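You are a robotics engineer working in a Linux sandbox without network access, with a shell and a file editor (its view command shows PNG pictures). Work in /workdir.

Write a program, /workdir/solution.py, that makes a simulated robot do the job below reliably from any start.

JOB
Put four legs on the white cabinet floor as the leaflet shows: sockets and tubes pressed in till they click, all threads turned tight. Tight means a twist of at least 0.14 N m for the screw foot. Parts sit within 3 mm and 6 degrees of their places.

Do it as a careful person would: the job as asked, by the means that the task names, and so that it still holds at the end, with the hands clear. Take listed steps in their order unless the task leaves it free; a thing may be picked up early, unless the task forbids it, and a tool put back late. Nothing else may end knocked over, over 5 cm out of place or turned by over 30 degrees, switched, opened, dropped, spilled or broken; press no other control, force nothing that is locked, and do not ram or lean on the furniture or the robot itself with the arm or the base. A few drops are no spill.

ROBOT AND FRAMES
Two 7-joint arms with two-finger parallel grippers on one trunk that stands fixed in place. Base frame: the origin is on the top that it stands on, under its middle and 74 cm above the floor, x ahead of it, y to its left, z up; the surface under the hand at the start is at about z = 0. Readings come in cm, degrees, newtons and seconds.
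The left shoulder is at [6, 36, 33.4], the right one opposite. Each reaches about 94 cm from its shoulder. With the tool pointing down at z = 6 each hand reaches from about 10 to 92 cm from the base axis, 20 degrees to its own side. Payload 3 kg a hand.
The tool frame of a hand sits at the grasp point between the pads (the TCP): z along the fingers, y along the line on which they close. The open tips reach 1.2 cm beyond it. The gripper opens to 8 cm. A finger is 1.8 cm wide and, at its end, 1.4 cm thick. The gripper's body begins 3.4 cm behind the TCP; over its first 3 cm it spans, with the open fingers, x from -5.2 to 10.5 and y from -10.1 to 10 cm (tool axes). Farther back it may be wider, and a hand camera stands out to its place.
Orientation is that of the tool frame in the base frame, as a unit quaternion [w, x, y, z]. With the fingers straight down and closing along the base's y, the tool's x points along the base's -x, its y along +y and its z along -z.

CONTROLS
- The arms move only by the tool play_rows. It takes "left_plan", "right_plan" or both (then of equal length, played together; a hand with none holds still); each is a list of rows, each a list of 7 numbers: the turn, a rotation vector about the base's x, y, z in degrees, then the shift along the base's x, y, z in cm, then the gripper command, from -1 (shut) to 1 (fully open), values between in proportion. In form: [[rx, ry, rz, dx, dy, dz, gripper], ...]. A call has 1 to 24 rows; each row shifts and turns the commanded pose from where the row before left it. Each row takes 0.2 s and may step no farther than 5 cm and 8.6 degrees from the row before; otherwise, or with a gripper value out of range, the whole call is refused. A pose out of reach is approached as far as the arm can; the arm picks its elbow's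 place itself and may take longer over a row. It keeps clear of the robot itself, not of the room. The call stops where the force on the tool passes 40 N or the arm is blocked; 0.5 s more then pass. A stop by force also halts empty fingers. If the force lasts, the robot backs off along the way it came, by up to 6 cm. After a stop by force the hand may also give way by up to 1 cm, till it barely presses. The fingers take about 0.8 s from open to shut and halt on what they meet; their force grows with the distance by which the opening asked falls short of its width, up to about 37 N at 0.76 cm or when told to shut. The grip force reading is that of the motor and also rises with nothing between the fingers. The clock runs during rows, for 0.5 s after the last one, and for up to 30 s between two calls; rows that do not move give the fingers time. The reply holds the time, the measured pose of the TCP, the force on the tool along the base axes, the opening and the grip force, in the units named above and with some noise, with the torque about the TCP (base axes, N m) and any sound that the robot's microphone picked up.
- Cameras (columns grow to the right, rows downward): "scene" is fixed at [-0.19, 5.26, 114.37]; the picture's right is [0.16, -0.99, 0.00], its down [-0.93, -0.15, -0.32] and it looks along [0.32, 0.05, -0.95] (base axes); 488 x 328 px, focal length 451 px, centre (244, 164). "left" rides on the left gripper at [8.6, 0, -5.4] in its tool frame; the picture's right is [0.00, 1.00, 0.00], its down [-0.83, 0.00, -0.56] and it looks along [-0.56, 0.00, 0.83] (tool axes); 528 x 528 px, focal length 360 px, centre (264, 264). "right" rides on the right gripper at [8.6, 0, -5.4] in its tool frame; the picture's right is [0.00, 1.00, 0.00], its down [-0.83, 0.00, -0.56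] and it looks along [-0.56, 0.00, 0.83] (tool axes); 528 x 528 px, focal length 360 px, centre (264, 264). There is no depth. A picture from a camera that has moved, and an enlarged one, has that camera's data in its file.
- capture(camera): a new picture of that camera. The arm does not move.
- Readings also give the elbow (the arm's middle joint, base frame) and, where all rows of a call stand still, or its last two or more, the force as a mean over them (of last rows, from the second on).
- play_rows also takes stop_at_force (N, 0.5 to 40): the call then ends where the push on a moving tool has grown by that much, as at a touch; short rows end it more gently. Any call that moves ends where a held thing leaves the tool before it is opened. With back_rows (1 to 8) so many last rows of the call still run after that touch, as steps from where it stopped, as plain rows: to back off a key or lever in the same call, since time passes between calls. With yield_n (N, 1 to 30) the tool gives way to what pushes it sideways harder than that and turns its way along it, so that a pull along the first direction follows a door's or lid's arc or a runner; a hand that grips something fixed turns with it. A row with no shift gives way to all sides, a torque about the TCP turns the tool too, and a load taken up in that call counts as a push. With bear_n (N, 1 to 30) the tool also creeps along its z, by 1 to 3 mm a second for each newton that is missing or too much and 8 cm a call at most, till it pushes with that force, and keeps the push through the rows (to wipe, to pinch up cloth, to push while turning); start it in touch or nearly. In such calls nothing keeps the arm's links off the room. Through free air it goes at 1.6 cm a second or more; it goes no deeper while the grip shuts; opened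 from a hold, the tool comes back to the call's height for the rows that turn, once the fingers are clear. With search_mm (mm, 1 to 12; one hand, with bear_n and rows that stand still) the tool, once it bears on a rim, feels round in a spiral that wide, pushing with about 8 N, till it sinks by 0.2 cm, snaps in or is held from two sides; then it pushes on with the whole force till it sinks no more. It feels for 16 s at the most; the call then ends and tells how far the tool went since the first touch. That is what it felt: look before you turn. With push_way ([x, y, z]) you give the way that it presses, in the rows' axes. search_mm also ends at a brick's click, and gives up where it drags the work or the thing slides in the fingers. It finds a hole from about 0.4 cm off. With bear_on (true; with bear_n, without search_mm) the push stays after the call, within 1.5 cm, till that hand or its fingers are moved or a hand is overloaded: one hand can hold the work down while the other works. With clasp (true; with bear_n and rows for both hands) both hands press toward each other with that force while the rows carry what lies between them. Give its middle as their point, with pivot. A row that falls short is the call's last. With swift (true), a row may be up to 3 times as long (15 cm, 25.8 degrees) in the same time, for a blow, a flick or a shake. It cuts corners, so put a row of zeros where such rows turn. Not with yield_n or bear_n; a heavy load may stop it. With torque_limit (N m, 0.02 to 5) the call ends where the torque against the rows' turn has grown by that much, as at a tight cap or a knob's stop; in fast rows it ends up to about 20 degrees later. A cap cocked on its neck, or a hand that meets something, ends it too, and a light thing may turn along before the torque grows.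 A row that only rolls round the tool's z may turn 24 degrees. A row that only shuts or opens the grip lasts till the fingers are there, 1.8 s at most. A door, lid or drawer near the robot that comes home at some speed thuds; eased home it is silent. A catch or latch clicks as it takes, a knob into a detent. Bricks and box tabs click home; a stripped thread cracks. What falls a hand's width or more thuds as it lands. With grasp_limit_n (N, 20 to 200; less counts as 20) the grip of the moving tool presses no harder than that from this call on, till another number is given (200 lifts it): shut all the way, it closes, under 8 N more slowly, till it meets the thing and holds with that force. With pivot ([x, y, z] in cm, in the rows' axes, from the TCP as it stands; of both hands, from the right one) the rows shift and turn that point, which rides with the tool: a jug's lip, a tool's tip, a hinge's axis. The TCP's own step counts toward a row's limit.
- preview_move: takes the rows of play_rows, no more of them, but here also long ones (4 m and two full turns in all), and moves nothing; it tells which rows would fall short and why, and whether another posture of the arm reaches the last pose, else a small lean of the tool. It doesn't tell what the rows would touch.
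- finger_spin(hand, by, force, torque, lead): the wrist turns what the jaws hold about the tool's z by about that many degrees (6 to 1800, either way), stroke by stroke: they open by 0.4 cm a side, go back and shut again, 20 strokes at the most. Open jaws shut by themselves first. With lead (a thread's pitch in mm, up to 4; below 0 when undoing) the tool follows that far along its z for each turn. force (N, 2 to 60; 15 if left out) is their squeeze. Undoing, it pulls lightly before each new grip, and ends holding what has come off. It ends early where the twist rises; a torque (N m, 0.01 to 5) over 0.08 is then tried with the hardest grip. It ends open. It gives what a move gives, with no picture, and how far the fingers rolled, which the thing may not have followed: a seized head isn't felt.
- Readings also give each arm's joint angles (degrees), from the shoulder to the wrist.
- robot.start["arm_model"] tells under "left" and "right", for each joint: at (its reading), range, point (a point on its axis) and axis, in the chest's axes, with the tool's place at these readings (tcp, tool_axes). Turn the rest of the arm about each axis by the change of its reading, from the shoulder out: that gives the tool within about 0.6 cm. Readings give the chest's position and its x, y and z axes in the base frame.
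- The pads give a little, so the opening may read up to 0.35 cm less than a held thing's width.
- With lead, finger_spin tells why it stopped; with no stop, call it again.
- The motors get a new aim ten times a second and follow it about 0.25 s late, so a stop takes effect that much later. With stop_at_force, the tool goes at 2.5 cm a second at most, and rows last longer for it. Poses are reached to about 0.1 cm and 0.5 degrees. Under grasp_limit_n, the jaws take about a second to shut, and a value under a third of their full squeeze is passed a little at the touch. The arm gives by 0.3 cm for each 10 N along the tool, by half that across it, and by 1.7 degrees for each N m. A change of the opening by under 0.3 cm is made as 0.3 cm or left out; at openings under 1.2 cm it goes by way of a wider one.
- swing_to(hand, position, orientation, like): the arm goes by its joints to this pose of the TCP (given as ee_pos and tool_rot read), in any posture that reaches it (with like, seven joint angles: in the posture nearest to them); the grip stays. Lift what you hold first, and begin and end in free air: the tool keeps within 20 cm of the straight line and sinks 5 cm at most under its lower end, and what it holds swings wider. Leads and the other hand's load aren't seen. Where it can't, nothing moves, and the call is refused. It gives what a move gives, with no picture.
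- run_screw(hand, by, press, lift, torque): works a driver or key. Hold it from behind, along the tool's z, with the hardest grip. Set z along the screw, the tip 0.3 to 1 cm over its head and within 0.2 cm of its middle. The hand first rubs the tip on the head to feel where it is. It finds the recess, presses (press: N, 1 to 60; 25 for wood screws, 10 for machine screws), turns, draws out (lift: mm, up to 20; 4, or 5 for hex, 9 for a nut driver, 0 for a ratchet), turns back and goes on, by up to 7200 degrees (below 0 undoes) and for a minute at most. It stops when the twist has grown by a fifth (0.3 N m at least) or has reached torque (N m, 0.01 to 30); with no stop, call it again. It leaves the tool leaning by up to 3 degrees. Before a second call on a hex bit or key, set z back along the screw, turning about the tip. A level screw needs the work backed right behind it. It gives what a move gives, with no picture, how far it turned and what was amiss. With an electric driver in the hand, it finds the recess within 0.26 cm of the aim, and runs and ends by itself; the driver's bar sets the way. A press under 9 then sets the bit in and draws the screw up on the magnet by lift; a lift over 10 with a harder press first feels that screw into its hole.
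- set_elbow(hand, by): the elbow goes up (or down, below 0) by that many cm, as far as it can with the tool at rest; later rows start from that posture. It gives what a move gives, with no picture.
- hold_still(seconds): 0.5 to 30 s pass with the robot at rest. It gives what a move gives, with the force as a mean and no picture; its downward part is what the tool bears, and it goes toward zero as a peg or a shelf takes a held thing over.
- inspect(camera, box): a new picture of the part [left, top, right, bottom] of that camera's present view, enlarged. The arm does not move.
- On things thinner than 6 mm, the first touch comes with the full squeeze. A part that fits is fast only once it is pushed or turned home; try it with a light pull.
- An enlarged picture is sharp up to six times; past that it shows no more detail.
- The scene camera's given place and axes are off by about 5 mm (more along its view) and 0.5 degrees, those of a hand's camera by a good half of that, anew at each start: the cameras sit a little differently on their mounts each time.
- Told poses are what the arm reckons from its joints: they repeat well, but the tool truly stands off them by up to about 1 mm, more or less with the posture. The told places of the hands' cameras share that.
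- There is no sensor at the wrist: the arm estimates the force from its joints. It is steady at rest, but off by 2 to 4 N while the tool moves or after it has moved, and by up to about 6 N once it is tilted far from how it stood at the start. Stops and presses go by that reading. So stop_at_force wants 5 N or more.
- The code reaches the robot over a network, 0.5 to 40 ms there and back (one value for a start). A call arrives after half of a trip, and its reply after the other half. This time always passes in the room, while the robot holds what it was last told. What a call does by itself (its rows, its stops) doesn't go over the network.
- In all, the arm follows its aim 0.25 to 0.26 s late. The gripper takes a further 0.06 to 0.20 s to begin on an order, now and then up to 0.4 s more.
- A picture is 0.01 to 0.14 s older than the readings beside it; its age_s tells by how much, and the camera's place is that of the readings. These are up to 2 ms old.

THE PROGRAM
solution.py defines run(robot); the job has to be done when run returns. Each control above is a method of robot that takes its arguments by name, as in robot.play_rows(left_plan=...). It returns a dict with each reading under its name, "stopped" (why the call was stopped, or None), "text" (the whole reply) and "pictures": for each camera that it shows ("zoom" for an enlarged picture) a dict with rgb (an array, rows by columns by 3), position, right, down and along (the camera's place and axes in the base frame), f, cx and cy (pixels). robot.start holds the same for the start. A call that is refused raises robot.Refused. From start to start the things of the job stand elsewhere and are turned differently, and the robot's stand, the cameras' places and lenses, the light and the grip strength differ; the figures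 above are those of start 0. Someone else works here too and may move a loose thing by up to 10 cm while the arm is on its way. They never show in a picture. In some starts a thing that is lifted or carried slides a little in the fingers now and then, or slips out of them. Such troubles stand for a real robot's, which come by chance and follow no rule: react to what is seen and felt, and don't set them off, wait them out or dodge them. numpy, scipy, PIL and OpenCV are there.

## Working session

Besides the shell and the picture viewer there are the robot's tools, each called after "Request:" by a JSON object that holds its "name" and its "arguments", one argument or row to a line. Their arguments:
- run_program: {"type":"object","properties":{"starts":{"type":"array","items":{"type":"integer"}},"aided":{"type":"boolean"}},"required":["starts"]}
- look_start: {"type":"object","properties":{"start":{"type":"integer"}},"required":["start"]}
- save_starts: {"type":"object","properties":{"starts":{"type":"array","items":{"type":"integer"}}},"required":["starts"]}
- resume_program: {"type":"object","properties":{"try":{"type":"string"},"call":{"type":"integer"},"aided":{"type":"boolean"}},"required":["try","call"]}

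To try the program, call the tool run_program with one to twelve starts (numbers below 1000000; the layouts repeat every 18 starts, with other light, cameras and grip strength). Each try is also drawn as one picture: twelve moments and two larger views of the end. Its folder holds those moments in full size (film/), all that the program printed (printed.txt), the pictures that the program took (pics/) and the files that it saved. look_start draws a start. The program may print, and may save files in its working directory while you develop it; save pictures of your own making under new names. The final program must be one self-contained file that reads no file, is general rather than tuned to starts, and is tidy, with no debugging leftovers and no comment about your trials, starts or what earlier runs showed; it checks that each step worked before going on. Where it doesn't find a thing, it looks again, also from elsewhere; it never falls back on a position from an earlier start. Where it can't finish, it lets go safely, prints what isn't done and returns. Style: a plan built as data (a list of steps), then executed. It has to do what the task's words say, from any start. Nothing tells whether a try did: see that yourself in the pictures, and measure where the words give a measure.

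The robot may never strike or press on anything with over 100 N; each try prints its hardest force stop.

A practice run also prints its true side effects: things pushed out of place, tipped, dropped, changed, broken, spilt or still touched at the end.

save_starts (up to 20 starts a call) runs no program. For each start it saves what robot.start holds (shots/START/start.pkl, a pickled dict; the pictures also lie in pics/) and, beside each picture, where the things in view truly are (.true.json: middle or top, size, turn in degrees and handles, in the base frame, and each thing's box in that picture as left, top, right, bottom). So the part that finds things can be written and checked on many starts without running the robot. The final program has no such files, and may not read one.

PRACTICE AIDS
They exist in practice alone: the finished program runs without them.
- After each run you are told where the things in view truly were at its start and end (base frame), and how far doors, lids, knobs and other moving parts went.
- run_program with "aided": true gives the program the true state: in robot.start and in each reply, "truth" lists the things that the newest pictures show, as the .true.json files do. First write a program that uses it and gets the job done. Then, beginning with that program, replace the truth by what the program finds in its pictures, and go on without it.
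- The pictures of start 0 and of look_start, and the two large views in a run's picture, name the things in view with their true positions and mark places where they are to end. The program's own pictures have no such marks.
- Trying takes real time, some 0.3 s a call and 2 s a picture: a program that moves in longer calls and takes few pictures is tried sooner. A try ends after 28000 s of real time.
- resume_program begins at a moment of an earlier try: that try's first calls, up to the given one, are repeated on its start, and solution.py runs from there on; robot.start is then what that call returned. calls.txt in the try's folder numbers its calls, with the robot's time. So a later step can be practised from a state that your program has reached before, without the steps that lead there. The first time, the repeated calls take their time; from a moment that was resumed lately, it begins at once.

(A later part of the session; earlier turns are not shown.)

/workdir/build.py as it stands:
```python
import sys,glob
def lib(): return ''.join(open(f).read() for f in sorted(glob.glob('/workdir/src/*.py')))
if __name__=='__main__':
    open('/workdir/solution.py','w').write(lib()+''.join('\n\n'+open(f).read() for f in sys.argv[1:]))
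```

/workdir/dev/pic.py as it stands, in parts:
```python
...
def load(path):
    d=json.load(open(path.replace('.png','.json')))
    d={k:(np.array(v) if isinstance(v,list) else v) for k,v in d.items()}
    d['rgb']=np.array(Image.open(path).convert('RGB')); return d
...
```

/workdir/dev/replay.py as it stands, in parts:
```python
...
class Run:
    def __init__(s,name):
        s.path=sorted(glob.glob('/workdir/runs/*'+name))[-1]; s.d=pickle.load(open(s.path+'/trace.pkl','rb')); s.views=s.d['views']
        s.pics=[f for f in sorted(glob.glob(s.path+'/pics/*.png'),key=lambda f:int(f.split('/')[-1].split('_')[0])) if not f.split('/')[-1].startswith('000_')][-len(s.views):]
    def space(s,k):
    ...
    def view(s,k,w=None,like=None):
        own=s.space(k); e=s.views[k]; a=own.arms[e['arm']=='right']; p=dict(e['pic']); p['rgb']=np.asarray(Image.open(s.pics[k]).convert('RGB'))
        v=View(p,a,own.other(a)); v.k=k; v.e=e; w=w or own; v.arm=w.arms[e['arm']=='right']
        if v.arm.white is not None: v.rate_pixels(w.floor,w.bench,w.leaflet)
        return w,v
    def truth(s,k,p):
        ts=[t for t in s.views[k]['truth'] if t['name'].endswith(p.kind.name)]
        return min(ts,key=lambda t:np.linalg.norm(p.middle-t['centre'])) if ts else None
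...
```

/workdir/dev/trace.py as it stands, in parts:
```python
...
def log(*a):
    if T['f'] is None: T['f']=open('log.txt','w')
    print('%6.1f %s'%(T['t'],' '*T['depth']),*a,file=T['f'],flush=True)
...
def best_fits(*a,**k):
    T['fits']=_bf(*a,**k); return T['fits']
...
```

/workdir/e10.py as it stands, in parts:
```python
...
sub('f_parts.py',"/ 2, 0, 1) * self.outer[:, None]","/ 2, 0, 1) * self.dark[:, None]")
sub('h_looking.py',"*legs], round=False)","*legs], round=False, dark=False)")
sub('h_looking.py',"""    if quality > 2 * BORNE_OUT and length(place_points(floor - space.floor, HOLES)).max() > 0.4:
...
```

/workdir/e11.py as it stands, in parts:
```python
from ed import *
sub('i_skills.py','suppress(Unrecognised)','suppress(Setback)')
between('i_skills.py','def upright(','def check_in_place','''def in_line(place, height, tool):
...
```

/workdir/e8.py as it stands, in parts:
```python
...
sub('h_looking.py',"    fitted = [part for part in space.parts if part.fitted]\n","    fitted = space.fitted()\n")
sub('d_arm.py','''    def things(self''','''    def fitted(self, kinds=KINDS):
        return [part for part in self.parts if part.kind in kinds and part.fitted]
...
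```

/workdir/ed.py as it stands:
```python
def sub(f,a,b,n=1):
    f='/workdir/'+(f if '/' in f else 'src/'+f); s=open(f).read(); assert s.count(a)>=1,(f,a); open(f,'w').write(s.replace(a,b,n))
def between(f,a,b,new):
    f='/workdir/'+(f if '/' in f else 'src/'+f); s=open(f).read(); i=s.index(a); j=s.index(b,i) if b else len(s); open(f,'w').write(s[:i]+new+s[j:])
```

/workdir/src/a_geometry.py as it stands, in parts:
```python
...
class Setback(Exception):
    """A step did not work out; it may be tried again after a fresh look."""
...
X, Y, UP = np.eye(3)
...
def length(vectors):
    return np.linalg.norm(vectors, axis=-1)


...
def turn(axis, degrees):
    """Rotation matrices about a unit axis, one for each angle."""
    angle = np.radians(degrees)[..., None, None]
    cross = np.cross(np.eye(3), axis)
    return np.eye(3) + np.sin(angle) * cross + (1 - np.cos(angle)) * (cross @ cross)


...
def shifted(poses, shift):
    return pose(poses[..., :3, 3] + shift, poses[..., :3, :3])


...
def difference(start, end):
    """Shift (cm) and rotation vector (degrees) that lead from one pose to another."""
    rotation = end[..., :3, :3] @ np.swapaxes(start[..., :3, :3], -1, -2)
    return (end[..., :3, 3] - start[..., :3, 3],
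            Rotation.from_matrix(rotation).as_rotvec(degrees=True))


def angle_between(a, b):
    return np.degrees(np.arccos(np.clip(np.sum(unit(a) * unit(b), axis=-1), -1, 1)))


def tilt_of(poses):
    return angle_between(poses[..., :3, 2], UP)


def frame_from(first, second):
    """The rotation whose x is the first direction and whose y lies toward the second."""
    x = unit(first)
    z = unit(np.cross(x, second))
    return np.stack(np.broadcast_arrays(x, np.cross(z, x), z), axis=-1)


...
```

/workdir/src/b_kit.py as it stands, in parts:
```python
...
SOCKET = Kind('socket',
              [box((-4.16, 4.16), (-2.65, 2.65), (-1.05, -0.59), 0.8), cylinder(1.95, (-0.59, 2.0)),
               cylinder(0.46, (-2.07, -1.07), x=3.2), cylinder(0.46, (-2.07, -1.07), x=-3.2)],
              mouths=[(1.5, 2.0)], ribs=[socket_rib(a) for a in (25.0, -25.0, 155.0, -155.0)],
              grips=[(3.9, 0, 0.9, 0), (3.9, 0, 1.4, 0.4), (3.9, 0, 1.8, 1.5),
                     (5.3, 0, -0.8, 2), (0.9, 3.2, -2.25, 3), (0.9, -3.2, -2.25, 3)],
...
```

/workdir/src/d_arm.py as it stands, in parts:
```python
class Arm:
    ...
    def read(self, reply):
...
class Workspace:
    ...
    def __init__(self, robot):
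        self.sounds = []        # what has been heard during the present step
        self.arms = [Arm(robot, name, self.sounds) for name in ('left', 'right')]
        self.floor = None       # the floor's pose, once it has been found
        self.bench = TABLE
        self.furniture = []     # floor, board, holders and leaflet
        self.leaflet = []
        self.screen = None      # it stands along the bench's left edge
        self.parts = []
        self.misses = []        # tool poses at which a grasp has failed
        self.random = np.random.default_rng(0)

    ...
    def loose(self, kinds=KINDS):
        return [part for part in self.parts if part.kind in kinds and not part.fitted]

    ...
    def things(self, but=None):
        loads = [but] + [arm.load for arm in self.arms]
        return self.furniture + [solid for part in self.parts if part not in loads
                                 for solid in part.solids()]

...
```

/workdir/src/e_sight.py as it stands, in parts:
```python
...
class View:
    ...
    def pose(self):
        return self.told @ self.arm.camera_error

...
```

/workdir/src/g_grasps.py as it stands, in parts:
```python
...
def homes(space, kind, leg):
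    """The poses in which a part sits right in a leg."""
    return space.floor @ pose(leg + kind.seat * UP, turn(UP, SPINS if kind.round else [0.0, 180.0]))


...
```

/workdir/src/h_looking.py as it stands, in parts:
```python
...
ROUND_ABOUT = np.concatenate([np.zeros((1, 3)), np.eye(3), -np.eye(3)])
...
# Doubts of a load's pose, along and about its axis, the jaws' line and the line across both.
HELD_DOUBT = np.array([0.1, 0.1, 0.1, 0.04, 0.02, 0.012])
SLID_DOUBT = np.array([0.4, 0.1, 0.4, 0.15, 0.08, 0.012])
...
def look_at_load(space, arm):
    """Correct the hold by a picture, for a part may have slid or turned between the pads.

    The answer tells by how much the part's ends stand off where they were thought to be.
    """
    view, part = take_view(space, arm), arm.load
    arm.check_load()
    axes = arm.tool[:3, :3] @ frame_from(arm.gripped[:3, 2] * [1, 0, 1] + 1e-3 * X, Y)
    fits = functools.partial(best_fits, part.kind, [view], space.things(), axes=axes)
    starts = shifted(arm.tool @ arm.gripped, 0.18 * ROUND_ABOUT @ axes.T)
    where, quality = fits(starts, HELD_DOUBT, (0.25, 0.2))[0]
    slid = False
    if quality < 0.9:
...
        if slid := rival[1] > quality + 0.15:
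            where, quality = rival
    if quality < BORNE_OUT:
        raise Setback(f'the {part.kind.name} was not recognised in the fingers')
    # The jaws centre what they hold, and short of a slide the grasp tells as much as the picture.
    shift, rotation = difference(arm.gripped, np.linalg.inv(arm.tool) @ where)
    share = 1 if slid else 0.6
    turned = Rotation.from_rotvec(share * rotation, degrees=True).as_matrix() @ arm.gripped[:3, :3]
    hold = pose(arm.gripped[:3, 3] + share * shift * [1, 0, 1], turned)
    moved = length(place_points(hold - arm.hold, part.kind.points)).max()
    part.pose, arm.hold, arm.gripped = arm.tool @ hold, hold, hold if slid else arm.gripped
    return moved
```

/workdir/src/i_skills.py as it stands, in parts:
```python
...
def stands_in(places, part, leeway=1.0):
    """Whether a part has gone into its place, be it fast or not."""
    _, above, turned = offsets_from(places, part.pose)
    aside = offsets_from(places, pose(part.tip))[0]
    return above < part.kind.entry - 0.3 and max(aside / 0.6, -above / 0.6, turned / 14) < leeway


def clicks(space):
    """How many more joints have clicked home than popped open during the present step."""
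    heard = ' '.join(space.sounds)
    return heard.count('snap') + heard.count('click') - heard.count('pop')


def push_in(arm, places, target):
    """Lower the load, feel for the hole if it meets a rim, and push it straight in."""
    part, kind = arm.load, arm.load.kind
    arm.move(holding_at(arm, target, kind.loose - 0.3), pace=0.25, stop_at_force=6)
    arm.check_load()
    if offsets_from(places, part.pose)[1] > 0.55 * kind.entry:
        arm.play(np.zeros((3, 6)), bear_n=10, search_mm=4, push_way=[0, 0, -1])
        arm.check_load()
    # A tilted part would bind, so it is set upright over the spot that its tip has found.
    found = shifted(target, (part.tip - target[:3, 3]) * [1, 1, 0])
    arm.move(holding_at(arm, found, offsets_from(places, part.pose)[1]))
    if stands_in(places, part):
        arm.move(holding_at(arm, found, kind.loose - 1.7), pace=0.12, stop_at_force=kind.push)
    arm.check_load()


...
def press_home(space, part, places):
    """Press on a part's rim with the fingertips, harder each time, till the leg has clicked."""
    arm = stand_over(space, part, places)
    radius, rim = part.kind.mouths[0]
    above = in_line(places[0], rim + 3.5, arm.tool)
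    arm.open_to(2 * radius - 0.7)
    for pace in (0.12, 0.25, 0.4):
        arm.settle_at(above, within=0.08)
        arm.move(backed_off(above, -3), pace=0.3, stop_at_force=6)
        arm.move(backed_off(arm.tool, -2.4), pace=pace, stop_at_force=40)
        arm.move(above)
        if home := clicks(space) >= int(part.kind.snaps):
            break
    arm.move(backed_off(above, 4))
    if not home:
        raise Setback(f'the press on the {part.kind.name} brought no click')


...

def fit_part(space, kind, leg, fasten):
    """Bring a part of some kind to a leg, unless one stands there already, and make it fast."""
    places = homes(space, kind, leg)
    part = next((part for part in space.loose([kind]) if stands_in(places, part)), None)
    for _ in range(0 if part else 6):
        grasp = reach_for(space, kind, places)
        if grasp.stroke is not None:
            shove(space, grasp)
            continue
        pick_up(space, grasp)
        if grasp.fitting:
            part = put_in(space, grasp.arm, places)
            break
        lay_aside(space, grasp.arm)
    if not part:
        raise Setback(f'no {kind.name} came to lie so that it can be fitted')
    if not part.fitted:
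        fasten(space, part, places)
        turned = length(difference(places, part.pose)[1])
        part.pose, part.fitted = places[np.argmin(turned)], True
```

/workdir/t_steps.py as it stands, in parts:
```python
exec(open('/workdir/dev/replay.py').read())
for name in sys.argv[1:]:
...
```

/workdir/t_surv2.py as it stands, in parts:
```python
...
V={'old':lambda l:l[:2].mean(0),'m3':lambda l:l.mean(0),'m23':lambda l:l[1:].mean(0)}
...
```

```bash
cd /workdir && diff -r src_bak042 src | grep -c '^[<>]'; awk 'length>100' src/*.py; grep -v "^            [stf]" runs/050_start230/log.txt | awk '$1>180 && $1<720' | grep -v "recognise\|shut o\|spin\|note_parts" | cut -c1-210 | head -70
```

```text
158
 216.9   pick_up left socket [40.36 55.64  2.82] t24 q0.86 fit c1.7 w3.9 z0.9 s0.0 p0 slant24 o6.1
 227.0   pick_up -> o3.91 (0.0s cpu)
 231.7     look_at_load -> v43 moved 0.11 hold [-0.09  0.    1.24] axis [ 0.  0. -1.] q1.02 err [0.09 0.05 0.07] tilt 0.4/1 (0.2s cpu)
 234.5    look_at_load -> v44 moved 0.03 hold [-0.06  0.    1.22] axis [ 0.  0. -1.] q1.04 err [0.09 0.03 0.06] tilt 0.3/1 (0.2s cpu)
 239.1    . play_r [6] [41.37  0.5   5.73] F [-0.3  0.7  0.6] o3.91 ['stopped in row 8 (left hand): felt']
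 242.6    . play_r [30] [41.38  0.52  5.61] F [-0.3  1.7 -0.1] o3.91 ['heard: snap', 'stopped in row 11 (left hand): felt']
 242.6    let go socket [41.32  0.51  4.39] t0 q0.86 tool [41.38  0.52  5.61]
 247.0   put_in -> (True, 'socket [41.28  0.51  4.41] t0 q0.86') (0.6s cpu)
 247.0  fit_part ======== socket [ 7.5 11.5  0. ] call 163
 247.0    next_grasp -> left socket [ 19.52 -23.41   3.56] t1 q1.01 fit c1.8 w3.9 z1.4 s0.0 p-15 slant16 o6.1 (3.5s cpu)
 265.3   pick_up left socket [ 19.54 -23.48   3.54] t0 q0.85 fit c2.1 w3.9 z1.4 s-0.0 p-15 slant15 o6.1
 275.7   pick_up -> o3.82 (0.0s cpu)
 282.3     look_at_load -> v48 moved 0.22 hold [0.4  0.   1.65] axis [-0.25 -0.   -0.97] q0.90 err [ 0.03  0.02 -0.01] tilt 0.4/0 (1.8s cpu)
 286.8    look_at_load -> v49 moved 0.04 hold [0.39 0.   1.68] axis [-0.26 -0.   -0.97] q0.90 err [-0.04  0.12 -0.06] tilt 0.2/1 (1.7s cpu)
 292.2    . play_r [6] [41.34 23.54  7.06] F [-0.1  0.5  1.2] o3.80 ['stopped in row 5 (left hand): felt']
 300.7    . play_r [10, 4] [41.51 23.43  6.75] F [ 0.6 -0.7  1.5] o3.78 ['the left went: [0.17, -0.09, -0.29]', 'stopped in row 3 (left hand): it sank and bears again, or is held from']
 304.0    . play_r [30] [41.56 23.32  6.63] F [ 1.2 -2.   0.2] o3.80 ['stopped in row 10 (left hand): felt']
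 305.0    look_at_load -> SLID v50 moved 0.82 hold [0.21 0.   1.57] axis [-0.15  0.   -0.99] q0.91 err [-0.04  0.02 -0.04] tilt 5.9/6 (1.8s cpu)
 305.0    let go socket [41.36 23.32  5.06] t6 q0.85 tool [41.56 23.32  6.63]
 311.1   put_in -> (False, 'socket [41.28 23.51  4.52] t0 q0.85') (5.7s cpu)
 311.1   press_home 
 314.2     SETBACK in check_in_place : the socket was not seen standing in its place view 51 call 201
 314.2  survey 
 377.2   FLOOR  q [1.   1.   0.55] xy 0.06 z 0.03 at [33.73 12.04  3.36] tilt 0.0 legs [41.23  0.54  3.35] [41.23 23.54  3.35] [26.23 23.53  3.36] [26.23  0.53  3.36]
 377.2  fit_part ======== socket [ 7.5 11.5  0. ] call 256
 377.2   press_home 
 405.0    check_in_place -> ([70], 'socket [41.33 23.3   5.07] t5 q0.91', array([0.22, 0.67, 6.98]), 'err [-0.07 -0.   -0.03] tilt 5.1/6') (0.0s cpu)
 410.0    . play_r [6] [41.25 23.54  8.45] F [0.6 0.2 1.2] o2.25 ['stopped in row 7 (left hand): felt']
 413.1    . play_r [40] [41.26 23.51  8.43] F [1.  1.4 4.2] o2.27 ['stopped in row 14 (left hand): the force on the tool passed its limit ']
 416.9    . play_r [6] [41.35 23.52  8.47] F [0.5 0.3 0.6] o2.27 ['stopped in row 7 (left hand): felt']
 418.7    . play_r [40] [41.36 23.47  8.45] F [0.1 1.3 6.2] o2.27 ['stopped in row 7 (left hand): the force on the tool passed its limit a']
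 422.5    . play_r [6] [41.31 23.48  8.46] F [0.2 0.2 0.8] o2.25 ['stopped in row 7 (left hand): felt']
 424.0    . play_r [40] [41.3  23.42  8.44] F [0.2 1.1 4.6] o2.27 ['stopped in row 5 (left hand): the force on the tool passed its limit a']
 427.3    SETBACK in press_home : the press on the socket brought no click view 70 call 279
 427.3  survey 
 488.2   FLOOR  q [1.03 1.02 0.56] xy 0.04 z 0.03 at [33.74 12.02  3.35] tilt 0.0 legs [41.24  0.52  3.35] [41.24 23.52  3.35] [26.24 23.52  3.35] [26.24  0.52  3.35]
 522.2  fit_part ======== socket [ 7.5 11.5  0. ] call 348
 522.2    next_grasp -> right socket [42.26 23.81  3.99] t2 q0.58 fit c1.5 w3.9 z1.4 s0.0 p0 slant2 o6.1 (1.1s cpu)
 548.6   pick_up right socket [41.42 23.28  5.18] t5 q0.67 fit c0.7 w3.9 z0.9 s0.0 p0 slant5 o6.1
 559.4   pick_up -> o3.91 (0.0s cpu)
 561.4     look_at_load -> v96 moved 0.07 hold [-0.04  0.    1.24] axis [-0.  0. -1.] q0.97 err [0.09 0.05 0.05] tilt 0.3/1 (0.2s cpu)
 564.3    look_at_load -> v97 moved 0.02 hold [-0.05  0.    1.23] axis [-0.  0. -1.] q0.97 err [ 0.05 -0.02  0.06] tilt 0.4/1 (0.2s cpu)
 565.2    SHORT settle_at right [ 0.02 -0.09 -0.46] [56. 44.  3. 92. -3. 44. 61.]
 567.7    . play_r [6] [41.2  23.57  7.64] F [-0.9 -1.9  1.5] o3.91 ['stopped in row 3 (right hand): the force on the tool passed its limit ']
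 570.8    . play_r [10, 4] [41.14 23.45  6.86] F [-0.5 -1.3  1.9] o3.91 ['the right went: [-0.07, -0.12, -0.81]', 'stopped in row 3 (right hand): it sank and bears again, or is held fro']
 572.5    look_at_load -> v98 moved 0.03 hold [-0.05  0.    1.22] axis [-0.  0. -1.] q0.84 err [0.1  0.03 0.06] tilt 0.0/1 (0.2s cpu)
 574.4    SETBACK in put_in : the socket did not go into its place view 98 call 382
 574.4  lay_aside 
 579.9    look_at_load -> v99 moved 0.09 hold [0.03 0.   1.25] axis [-0.  0. -1.] q0.96 err [ 0.04 -0.01  0.07] tilt 0.2/1 (0.2s cpu)
 584.3   . play_r [5] [ 63.05 -37.08   3.41] F [-0.7 -1.1  0.8] o3.91 ['stopped in row 9 (right hand): felt']
 584.3   let go socket [ 63.05 -37.06   2.16] t0 q0.67 tool [ 63.05 -37.08   3.41]
 588.5  lay_aside ->  (0.7s cpu)
 588.5  survey 
 650.1   FLOOR MOVED q [1. 1. 1.] xy 0.14 z 1.12 at [33.69 11.97  4.01] tilt 2.2 legs [41.22  0.5   3.55] [41.16 23.48  4.45] [26.16 23.44  4.46] [26.22  0.46  3.57]
 650.1  fit_part ======== socket [ 7.5 11.5  0. ] call 446
 650.1    next_grasp -> right socket [ 62.96 -36.85   2.35] t2 q0.96 fit c1.2 w3.9 z0.9 s0.0 p0 slant2 o6.1 (2.8s cpu)
 685.8   pick_up right socket [ 63.06 -36.95   2.08] t0 q0.83 fit c1.1 w3.9 z0.9 s0.0 p0 slant0 o6.1
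 696.6   pick_up -> o3.91 (0.0s cpu)
 702.9     look_at_load -> v121 moved 0.13 hold [-0.1   0.    1.16] axis [ 0.  0. -1.] q0.98 err [0.03 0.   0.07] tilt 2.2/2 (0.2s cpu)
 705.7    look_at_load -> v122 moved 0.02 hold [-0.09  0.    1.17] axis [ 0.  0. -1.] q0.97 err [0.05 0.   0.05] tilt 2.2/2 (0.2s cpu)
 709.5    . play_r [6] [41.08 23.36  7.47] F [-0.4 -1.3  1.4] o3.91 ['stopped in row 5 (right hand): felt']
 712.1    . play_r [10, 4] [41.06 23.34  6.7 ] F [-1.  -0.3  2.5] o3.91 ['the right went: [-0.01, -0.02, -0.74]', 'stopped in row 3 (right hand): it sank and bears again, or is held fro']
 716.2    . play_r [30] [41.09 23.39  6.57] F [ 0.  -2.7  1. ] o3.91 ['heard: snap', 'stopped in row 14 (right hand): felt']
 716.2    let go socket [41.17 23.43  5.4 ] t2 q0.83 tool [41.09 23.39  6.57]
```

```bash
cd /workdir && cat > t_yaw.py <<'EOF'
exec(open('/workdir/dev/replay.py').read())
np.set_printoptions(suppress=True,precision=2,linewidth=200)
import re
rows=[]
for path in sorted(glob.glob('runs/0[345]*/trace.pkl')):
    name=path.split('/')[1]
    if int(name[:3])<38: continue
    d=pickle.load(open(path,'rb')); V=d['views']; log=open(path.replace('trace.pkl','log.txt')).read().splitlines()
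    for i,l in enumerate(log):
        m=re.search(r'look_at_load -> (SLID )?v(\d+)',l)
        if not m or i+1>=len(log): continue
        nxt=[x for x in log[i+1:i+4]]
        if not any('play_r [6]' in x for x in nxt[:2]) or 'look_at_load' in nxt[0]: continue
        k=int(m.group(2)); e=V[k]; a=e['state']['arms'][e['arm']=='right']
        if a['load'] is None or e['state']['parts'][a['load']][0]!='socket' or not e['truth'] or 'hold' not in e: continue
        P=a['tool']@e['hold']; ts=[t for t in e['truth'] if t['name'].endswith('socket')]
        if not ts: continue
        t=min(ts,key=lambda t:length(P[:3,3]-t['centre']))
        if length(P[:3,3]-t['centre'])>1: continue
        if not rows: print(t)
        yaw=np.degrees(np.arctan2(P[1,0],P[0,0])); ty=t.get('turn',t.get('yaw'))
        G=a['tool']@a['gripped']; gy=np.degrees(np.arctan2(G[1,0],G[0,0]))
        w=lambda x:(x+45)%90-45
        seg=[]
        for x in log[i+1:i+9]:
            seg.append(x)
            if 'put_in ->' in x or 'SETBACK' in x: break
        seg=' '.join(seg)
        rows.append((name,k,w(yaw-ty),w(gy-ty),'[10, 4]' in seg,'put_in -> (True' in seg, P[:2,3]-t['centre'][:2]))
print(len(rows)); E=np.array([r[2:4] for r in rows]); print('std est, gripped',E.std(0),'mean',E.mean(0),'p95',np.percentile(np.abs(E),95,axis=0))
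print('searched',np.mean([r[4] for r in rows]))
for r in rows:
    if abs(r[2])>1.6 or not r[5]: print(r[0],r[1],'%.1f %.1f'%r[2:4],'search' if r[4] else '','ok' if r[5] else 'NOT',r[6])
EOF
OMP_NUM_THREADS=1 python t_yaw.py
```

```text
{'name': 'leg socket', 'centre': [41.2, -9.4, 6.1], 'size': [5.2, 8.2, 4.2], 'yaw': -90.0, 'tilt': 1, 'foot_top_z': [4.0, 8.2]}
245
std est, gripped [0.68 1.24] mean [-0.13 -0.23] p95 [0.99 1.37]
searched 0.6530612244897959
038_start149 33 -0.6 -1.4 search NOT [0.05 0.05]
038_start154 33 -2.7 -5.6 search NOT [-0.04 -0.06]
038_start159 23 0.1 -0.1 search NOT [ 0.01 -0.02]
038_start160 29 0.0 -0.1 search NOT [0.02 0.03]
038_start163 38 0.0 0.0  NOT [-0.01 -0.04]
038_start169 38 -1.9 -4.6 search ok [ 0.04 -0.06]
039_start154 28 -0.2 0.2 search NOT [-0.15 -0.08]
039_start166 33 -0.3 -0.4  NOT [-0.03  0.01]
039_start170 33 -2.9 -5.5 search NOT [ 0.01 -0.1 ]
039_start170 36 -4.9 -8.5 search NOT [-0.06 -0.15]
039_start171 23 0.0 0.0 search NOT [ 0.07 -0.04]
039_start171 30 -0.1 -0.3 search NOT [-0.06  0.04]
040_start186 39 1.9 4.8 search ok [0.02 0.02]
040_start189 23 -0.4 -0.3 search NOT [ 0.06 -0.04]
040_start191 23 0.2 0.1 search NOT [-0.07  0.01]
040_start191 40 4.2 7.7 search NOT [ 0.06 -0.03]
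040_start193 28 -0.3 -0.3  NOT [-0.06  0.01]
041_start230 23 -0.1 0.1 search NOT [0.09 0.07]
041_start235 33 -0.2 -0.3 search NOT [-0.1  -0.03]
041_start238 38 -0.1 0.0  NOT [ 0.13 -0.04]
041_start239 23 0.3 0.3  NOT [-0.01 -0.04]
041_start239 30 -2.8 -6.0 search NOT [-0.07  0.03]
041_start241 28 -0.2 0.1 search NOT [-0.1  -0.08]
043_start242 28 0.3 0.3 search NOT [-0.03  0.09]
050_start230 49 -3.0 -5.7 search NOT [-0.04  0.12]
050_start230 97 0.8 1.0 search NOT [ 0.05 -0.02]
050_start230 127 -0.1 -0.2 search NOT [-0.02 -0.07]
050_start230 153 0.1 0.0 search NOT [ 0.03 -0.06]
050_start231 23 0.3 -0.0 search NOT [0.09 0.03]
050_start231 58 0.3 0.1 search NOT [-0.04  0.03]
050_start233 23 -0.5 -0.3 search NOT [-0.13  0.01]
050_start233 53 -1.9 -4.2 search ok [-0.   -0.04]
050_start233 63 -2.6 -5.1 search NOT [ 0.01 -0.1 ]
050_start235 28 -0.3 -0.8 search NOT [-0.05 -0.07]
050_start235 58 -0.3 -0.6  NOT [-0.07  0.02]
050_start235 65 -0.4 -0.5 search NOT [-0.12 -0.03]
050_start238 23 -0.4 -0.3 search NOT [ 0.03 -0.03]
050_start238 63 0.5 0.7 search NOT [ 0.08 -0.04]
```

```bash
cd /workdir && cat > t_yaw2.py <<'EOF'
exec(open('/workdir/dev/replay.py').read())
np.set_printoptions(suppress=True,precision=2,linewidth=200)
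w45=lambda x:(x+45)%90-45
yaw=lambda P:np.degrees(np.arctan2(P[1,0],P[0,0]))
rows=[]
for name in sys.argv[2:]:
    r=Run(name)
    for k,e in enumerate(r.views):
        a=e['state']['arms'][e['arm']=='right']
        if e['by']!='look_at_load' or a['load'] is None or e['state']['parts'][a['load']][0]!='socket' or not e['truth']: continue
        G=a['tool']@a['gripped']
        if tilt_of(G)>4 or not 5.6<G[2,3]<9.5 or a['gripped'] is a['hold'] and 0: continue
        w,v=r.view(k); arm=v.arm; t=r.truth(k,arm.load)
        if not t or length(G[:3,3]-t['centre'])>1: continue
        axes = arm.tool[:3, :3] @ frame_from(arm.gripped[:3, 2] * [1, 0, 1] + 1e-3 * X, Y)
        starts = shifted(G, 0.18 * ROUND_ABOUT @ axes.T); out=[w45(yaw(G)-t['yaw'])]; qs=[]
        for prior,spins in ((0.04,[0.]),(0.1,[0.]),(0.1,[0.,6,-6])):
            d=HELD_DOUBT.copy(); d[3]=prior
            st=list(starts)+[G@pose(rotation=turn(UP,s)) for s in spins[1:]]
            P,q=best_fits(SOCKET,[v],w.things(),st,d,(0.25,0.2),axes)[0]; out.append(w45(yaw(P)-t['yaw'])); qs.append(q)
        rows.append((name,k,out,qs,round(angle_between(np.linalg.inv(arm.gripped)[:3,2],-UP))))
pickle.dump(rows,open(sys.argv[1],'wb'))
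EOF
export OMP_NUM_THREADS=1; (python t_yaw2.py y0.pkl 041_start23{0,1,2,3,4,5,6,7,8,9} > a.txt 2>&1 & python t_yaw2.py y1.pkl 041_start24{0,1} 043_start24{2,4,5,8} 050_start23{0,1,3,5,8} 050_start240 > b.txt 2>&1; wait); cat a.txt b.txt; python - <<'EOF'
import pickle,numpy as np
np.set_printoptions(suppress=True,precision=2,linewidth=200)
R=pickle.load(open('/workdir/y0.pkl','rb'))+pickle.load(open('/workdir/y1.pkl','rb'))
E=np.array([r[2] for r in R]); big=np.abs(E[:,0])>2
print(len(R),'small: rms',np.sqrt((E[~big]**2).mean(0)),'max',np.abs(E[~big]).max(0))
for r in R:
    if abs(r[2][0])>2 or max(map(abs,r[2][1:]))>1.1: print(r[0],r[1],np.array(r[2]),np.array(r[3]),'pitch',r[4])
EOF
```

```text
209 small: rms [0.44 0.39 0.42 0.42] max [1.34 1.21 1.29 1.58]
041_start233 37 [-0.91 -1.21 -1.29 -1.29] [0.86 0.86 0.86] pitch 30
041_start237 22 [-0.13 -0.88 -1.   -1.58] [0.76 0.76 0.77] pitch 0
041_start239 29 [-6.14 -0.76 -0.32 -0.17] [0.95 0.96 0.96] pitch 15
041_start239 30 [-5.99 -0.61 -0.11 -0.11] [0.96 0.97 0.97] pitch 15
041_start239 37 [-2.03 -0.4  -0.34 -0.3 ] [1.08 1.08 1.08] pitch 30
041_start239 38 [-2.09 -0.31 -0.25 -0.3 ] [1.07 1.07 1.07] pitch 30
050_start230 48 [-4.92 -0.74 -0.26 -0.26] [0.87 0.89 0.89] pitch 15
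050_start230 49 [-5.66 -1.23 -1.02 -0.65] [0.88 0.89 0.89] pitch 15
050_start230 128 [-4.79 -2.74 -2.33 -0.64] [0.56 0.62 0.64] pitch 15
050_start230 129 [-10.14  -7.41  -6.79  -5.98] [0.42 0.43 0.43] pitch 6
050_start233 52 [-5.   -1.11  0.24  0.24] [0.91 0.93 0.93] pitch 30
050_start233 53 [-4.22 -0.3   0.44  0.53] [0.9  0.91 0.91] pitch 30
050_start233 62 [-4.32 -0.17  0.56  0.56] [0.93 0.94 0.94] pitch 30
050_start233 63 [-5.13 -0.97 -0.21 -0.21] [0.93 0.94 0.94] pitch 30
050_start233 65 [-5.59 -1.93 -1.36 -1.36] [0.89 0.9  0.9 ] pitch 30
```

```bash
cd /workdir && cat > e12.py <<'EOF'
from ed import *
sub('h_looking.py',"HELD_DOUBT = np.array([0.1, 0.1, 0.1, 0.04, 0.02, 0.012])","HELD_DOUBT = np.array([0.1, 0.1, 0.1, 0.1, 0.02, 0.012])")
between('h_looking.py',"    # The jaws centre what they hold","    hold = pose(arm.gripped","""    # The jaws centre what they hold, and short of a slide the grasp tells as much as the picture.
    # How far the part has rolled about its axis, only the picture tells.
    shift, rotation = difference(arm.gripped, np.linalg.inv(arm.tool) @ where)
    share, axis = 1 if slid else 0.6, arm.gripped[:3, 2]
    rotation = share * rotation + (1 - share) * (rotation @ axis) * axis
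    turned = Rotation.from_rotvec(rotation, degrees=True).as_matrix() @ arm.gripped[:3, :3]
""")
EOF
python e12.py; sed -n '/^def look_at_load/,$p' src/h_looking.py; cat > t_tube.py <<'EOF'
import glob,re,sys,collections
kind=sys.argv[1]; n=0; C=collections.Counter(); out=[]
for f in sorted(glob.glob('runs/0[34]*/log.txt')):
    name=f.split('/')[1]
    if not 38<=int(name[:3])<48: continue
    log=open(f).read().splitlines()
    for i,l in enumerate(log):
        if re.search(r'pick_up (left|right) '+kind,l) and ' fit ' in l:
            seg=[]
            for x in log[i+1:i+25]:
                seg.append(x)
                if 'put_in ->' in x or 'SETBACK' in x: break
            s='\n'.join(seg)
            if 'play_r [6]' not in s: continue
            g=re.search(r'z(-?[\d.]+) s(-?[\d.]+) p(-?\d+)',l).groups(); went=re.findall(r'went: (\[.*?\])',s)
            after=s[s.index('play_r [6]'):]; looks=re.findall(r'look_at_load -> (SLID )?v\d+ moved ([\d.]+).*?tilt ([\d.]+/\d+)',after)
            ok='(True' in s; C[(g[0],'n')]+=1; C[(g[0],'search')]+=bool(went); C[(g[0],'ok')]+=ok
            if looks and (float(looks[0][1])>0.25 or len(looks)>1 or int(looks[0][2].split('/')[1])>2): out.append((name,l.split()[0],g,went,looks[:2],ok))
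for z in sorted({k[0] for k in C},key=float): print(z,C[z,'n'],'search',C[z,'search'],'click at once',C[z,'ok'])
for o in out: print(o)
EOF
python t_tube.py tube; python t_tube.py foot;  python t_tube.py socket
```

```text
def look_at_load(space, arm):
    """Correct the hold by a picture, for a part may have slid or turned between the pads.

    The answer tells by how much the part's ends stand off where they were thought to be.
    """
    view, part = take_view(space, arm), arm.load
    arm.check_load()
    axes = arm.tool[:3, :3] @ frame_from(arm.gripped[:3, 2] * [1, 0, 1] + 1e-3 * X, Y)
    fits = functools.partial(best_fits, part.kind, [view], space.things(), axes=axes)
    starts = shifted(arm.tool @ arm.gripped, 0.18 * ROUND_ABOUT @ axes.T)
    where, quality = fits(starts, HELD_DOUBT, (0.25, 0.2))[0]
    slid = False
    if quality < 0.9:
        rough = fits(slid_poses(part.kind, where, axes), SLID_DOUBT, (0.7,))
        rival = fits([start for start, _ in rough[:8]], SLID_DOUBT, (0.4, 0.2))[0]
        if slid := rival[1] > quality + 0.15:
            where, quality = rival
    if quality < BORNE_OUT:
        raise Setback(f'the {part.kind.name} was not recognised in the fingers')
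    # The jaws centre what they hold, and short of a slide the grasp tells as much as the picture.
    # How far the part has rolled about its axis, only the picture tells.
    shift, rotation = difference(arm.gripped, np.linalg.inv(arm.tool) @ where)
    share, axis = 1 if slid else 0.6, arm.gripped[:3, 2]
    rotation = share * rotation + (1 - share) * (rotation @ axis) * axis
    turned = Rotation.from_rotvec(rotation, degrees=True).as_matrix() @ arm.gripped[:3, :3]
    hold = pose(arm.gripped[:3, 3] + share * shift * [1, 0, 1], turned)
    moved = length(place_points(hold - arm.hold, part.kind.points)).max()
    part.pose, arm.hold, arm.gripped = arm.tool @ hold, hold, hold if slid else arm.gripped
    return moved
-1.0 9 search 4 click at once 1
-0.0 2 search 0 click at once 2
1.0 43 search 23 click at once 40
2.0 100 search 59 click at once 90
3.1 47 search 30 click at once 46
('038_start154', '712.6', ('2.0', '-0.0', '60'), ['[0.07, -0.24, -0.5]', '[-0.03, -0.23, -1.83]', '[0.03, -0.13, -0.22]'], [('', '0.03', '0.5/2'), ('', '0.12', '0.8/2')], True)
('039_start170', '537.2', ('2.0', '0.0', '90'), ['[0.02, -0.25, -1.35]'], [('', '0.06', '0.2/3')], False)
('039_start171', '495.1', ('1.0', '0.0', '75'), ['[0.01, -0.12, -0.64]'], [('SLID ', '0.53', '5.1/5')], False)
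1.5 198 search 89 click at once 0
0.9 77 search 51 click at once 68
1.4 124 search 74 click at once 115
1.8 3 search 3 click at once 3
('039_start170', '208.5', ('1.4', '0.0', '-30'), ['[0.01, -0.04, -0.17]', '[-0.06, -0.01, -0.02]', '[-0.01, -0.22, -0.92]'], [('', '0.15', '0.5/2'), ('', '0.03', '0.5/2')], True)
('040_start191', '272.4', ('1.4', '0.0', '-30'), ['[0.17, -0.25, -0.29]'], [('SLID ', '1.40', '11.1/12'), ('', '0.03', '0.2/0')], True)
('041_start239', '175.4', ('1.4', '0.0', '15'), ['[-0.06, -0.01, -0.09]', '[-0.04, 0.02, -0.8]'], [('SLID ', '1.01', '1.0/1'), ('', '0.04', '0.2/1')], True)
```

```bash
cd /workdir && cat > e13.py <<'EOF'
from ed import *
sub('d_arm.py',"        self.random = np","        self.vain_presses = 0   # on the part that was put in last\n        self.random = np")
sub('i_skills.py',"""    if not home:
        raise Setback(f'the press""","""    if not home:
        space.vain_presses += part.kind.snaps
        raise Setback(f'the press""")
sub('i_skills.py',"""    push_in(arm, places, target)
    part.fitted = kind.snaps and clicks(space) > 0
""","""    push_in(arm, places, target)
    part.fitted, space.vain_presses = kind.snaps and clicks(space) > 0, 0
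""")
between('i_skills.py',"def fit_part(","    for _ in range(0 if part","""def fit_part(space, kind, leg, fasten):
    \"\"\"Bring a part of some kind to a leg, unless one stands there already, and make it fast.

    One that stands there but has twice been pressed in vain is taken out and put in anew.
    \"\"\"
    places = homes(space, kind, leg)
    standing = [part for part in space.loose([kind]) if stands_in(places, part)]
    part = standing[0] if standing and space.vain_presses < 2 else None
""")
EOF
python e13.py; awk 'length>100' src/*.py; export OMP_NUM_THREADS=1; (timeout 550 python t_dry.py 0 1 2 > a.txt 2>&1 & timeout 550 python t_dry.py 3 4 5 > b.txt 2>&1; wait); cat a.txt b.txt | grep -v "check \[" | cut -c1-170; python build.py dev/trace.py
```

```text
0 0_start12 [34. 12.]
    socket [ 14. -20.   9.] left c10.0 z0.5 s1.7 p90 slant21 o5.2 ASIDE
    socket [60. 59.  9.] left c10.6 z1.8 s0.0 p75 slant29 o6.1 ASIDE
    tube [38. 41. 10.] left c11.4 z1.0 s0.5 p75 slant33 o4.4 
    tube [40. -8. 10.] left c12.4 z2.0 s0.9 p60 slant31 o4.4 ASIDE
    {'hops': 144, 'ease': 0, 'views': 18, 'cost': np.float64(70.2), 'screw': 'llrl'} 47s
1 0_start13 [34.  2.]
    socket [ 21. -35.  11.] left c9.5 z1.8 s0.5 p-60 slant40 o4.9 ASIDE
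    tube [42. 24. 11.] right c8.2 z3.1 s0.5 p90 slant30 o5.6 
    foot [31. 56.  9.] left c7.2 z-1.4 s-0.0 p-120 slant59 o4.2 ASIDE
    {'hops': 144, 'ease': 0, 'views': 18, 'cost': np.float64(48.6), 'screw': 'rllr'} 44s
2 0_start14 [34. 12.]
    tube [28. 69.  9.] left c11.0 z-3.2 s0.5 p120 slant41 o4.0 ASIDE
    {'hops': 143, 'ease': 0, 'views': 18, 'cost': np.float64(38.4), 'screw': 'llrl'} 44s
3 0_start15 [34. 12.]
    tube [34. 69.  9.] left c7.6 z2.0 s0.5 p75 slant33 o4.4 
    tube [ 40. -18.  10.] left c10.6 z2.0 s0.5 p90 slant1 o4.4 
    tube [44. 42. 10.] left c7.1 z-1.0 s0.0 p-90 slant180 o5.6 ASIDE
    {'hops': 143, 'ease': 0, 'views': 18, 'cost': np.float64(49.3), 'screw': 'llrl'} 45s
4 0_start17 [34. 12.]
    tube [34. -8. 10.] right c7.8 z1.0 s0.0 p90 slant2 o4.4 ASIDE
    foot [62. 45.  9.] left c7.5 z-1.4 s-0.0 p-120 slant60 o4.2 ASIDE
    {'hops': 140, 'ease': 0, 'views': 18, 'cost': np.float64(44.1), 'screw': 'llrl'} 39s
5 20_start2 [29.  2.]
    tube [ 38. -31.  10.] left c6.4 z-3.2 s0.0 p-90 slant178 o5.2 ASIDE
    tube [16. 48.  9.] left c11.8 z3.1 s0.5 p-45 slant122 o5.3 ASIDE
    tube [  1. -23.   9.] left c15.4 z3.1 s0.9 p75 slant35 o5.3 ASIDE
    {'hops': 162, 'ease': 0, 'views': 18, 'cost': np.float64(72.4), 'screw': 'rlrr'} 65s
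```

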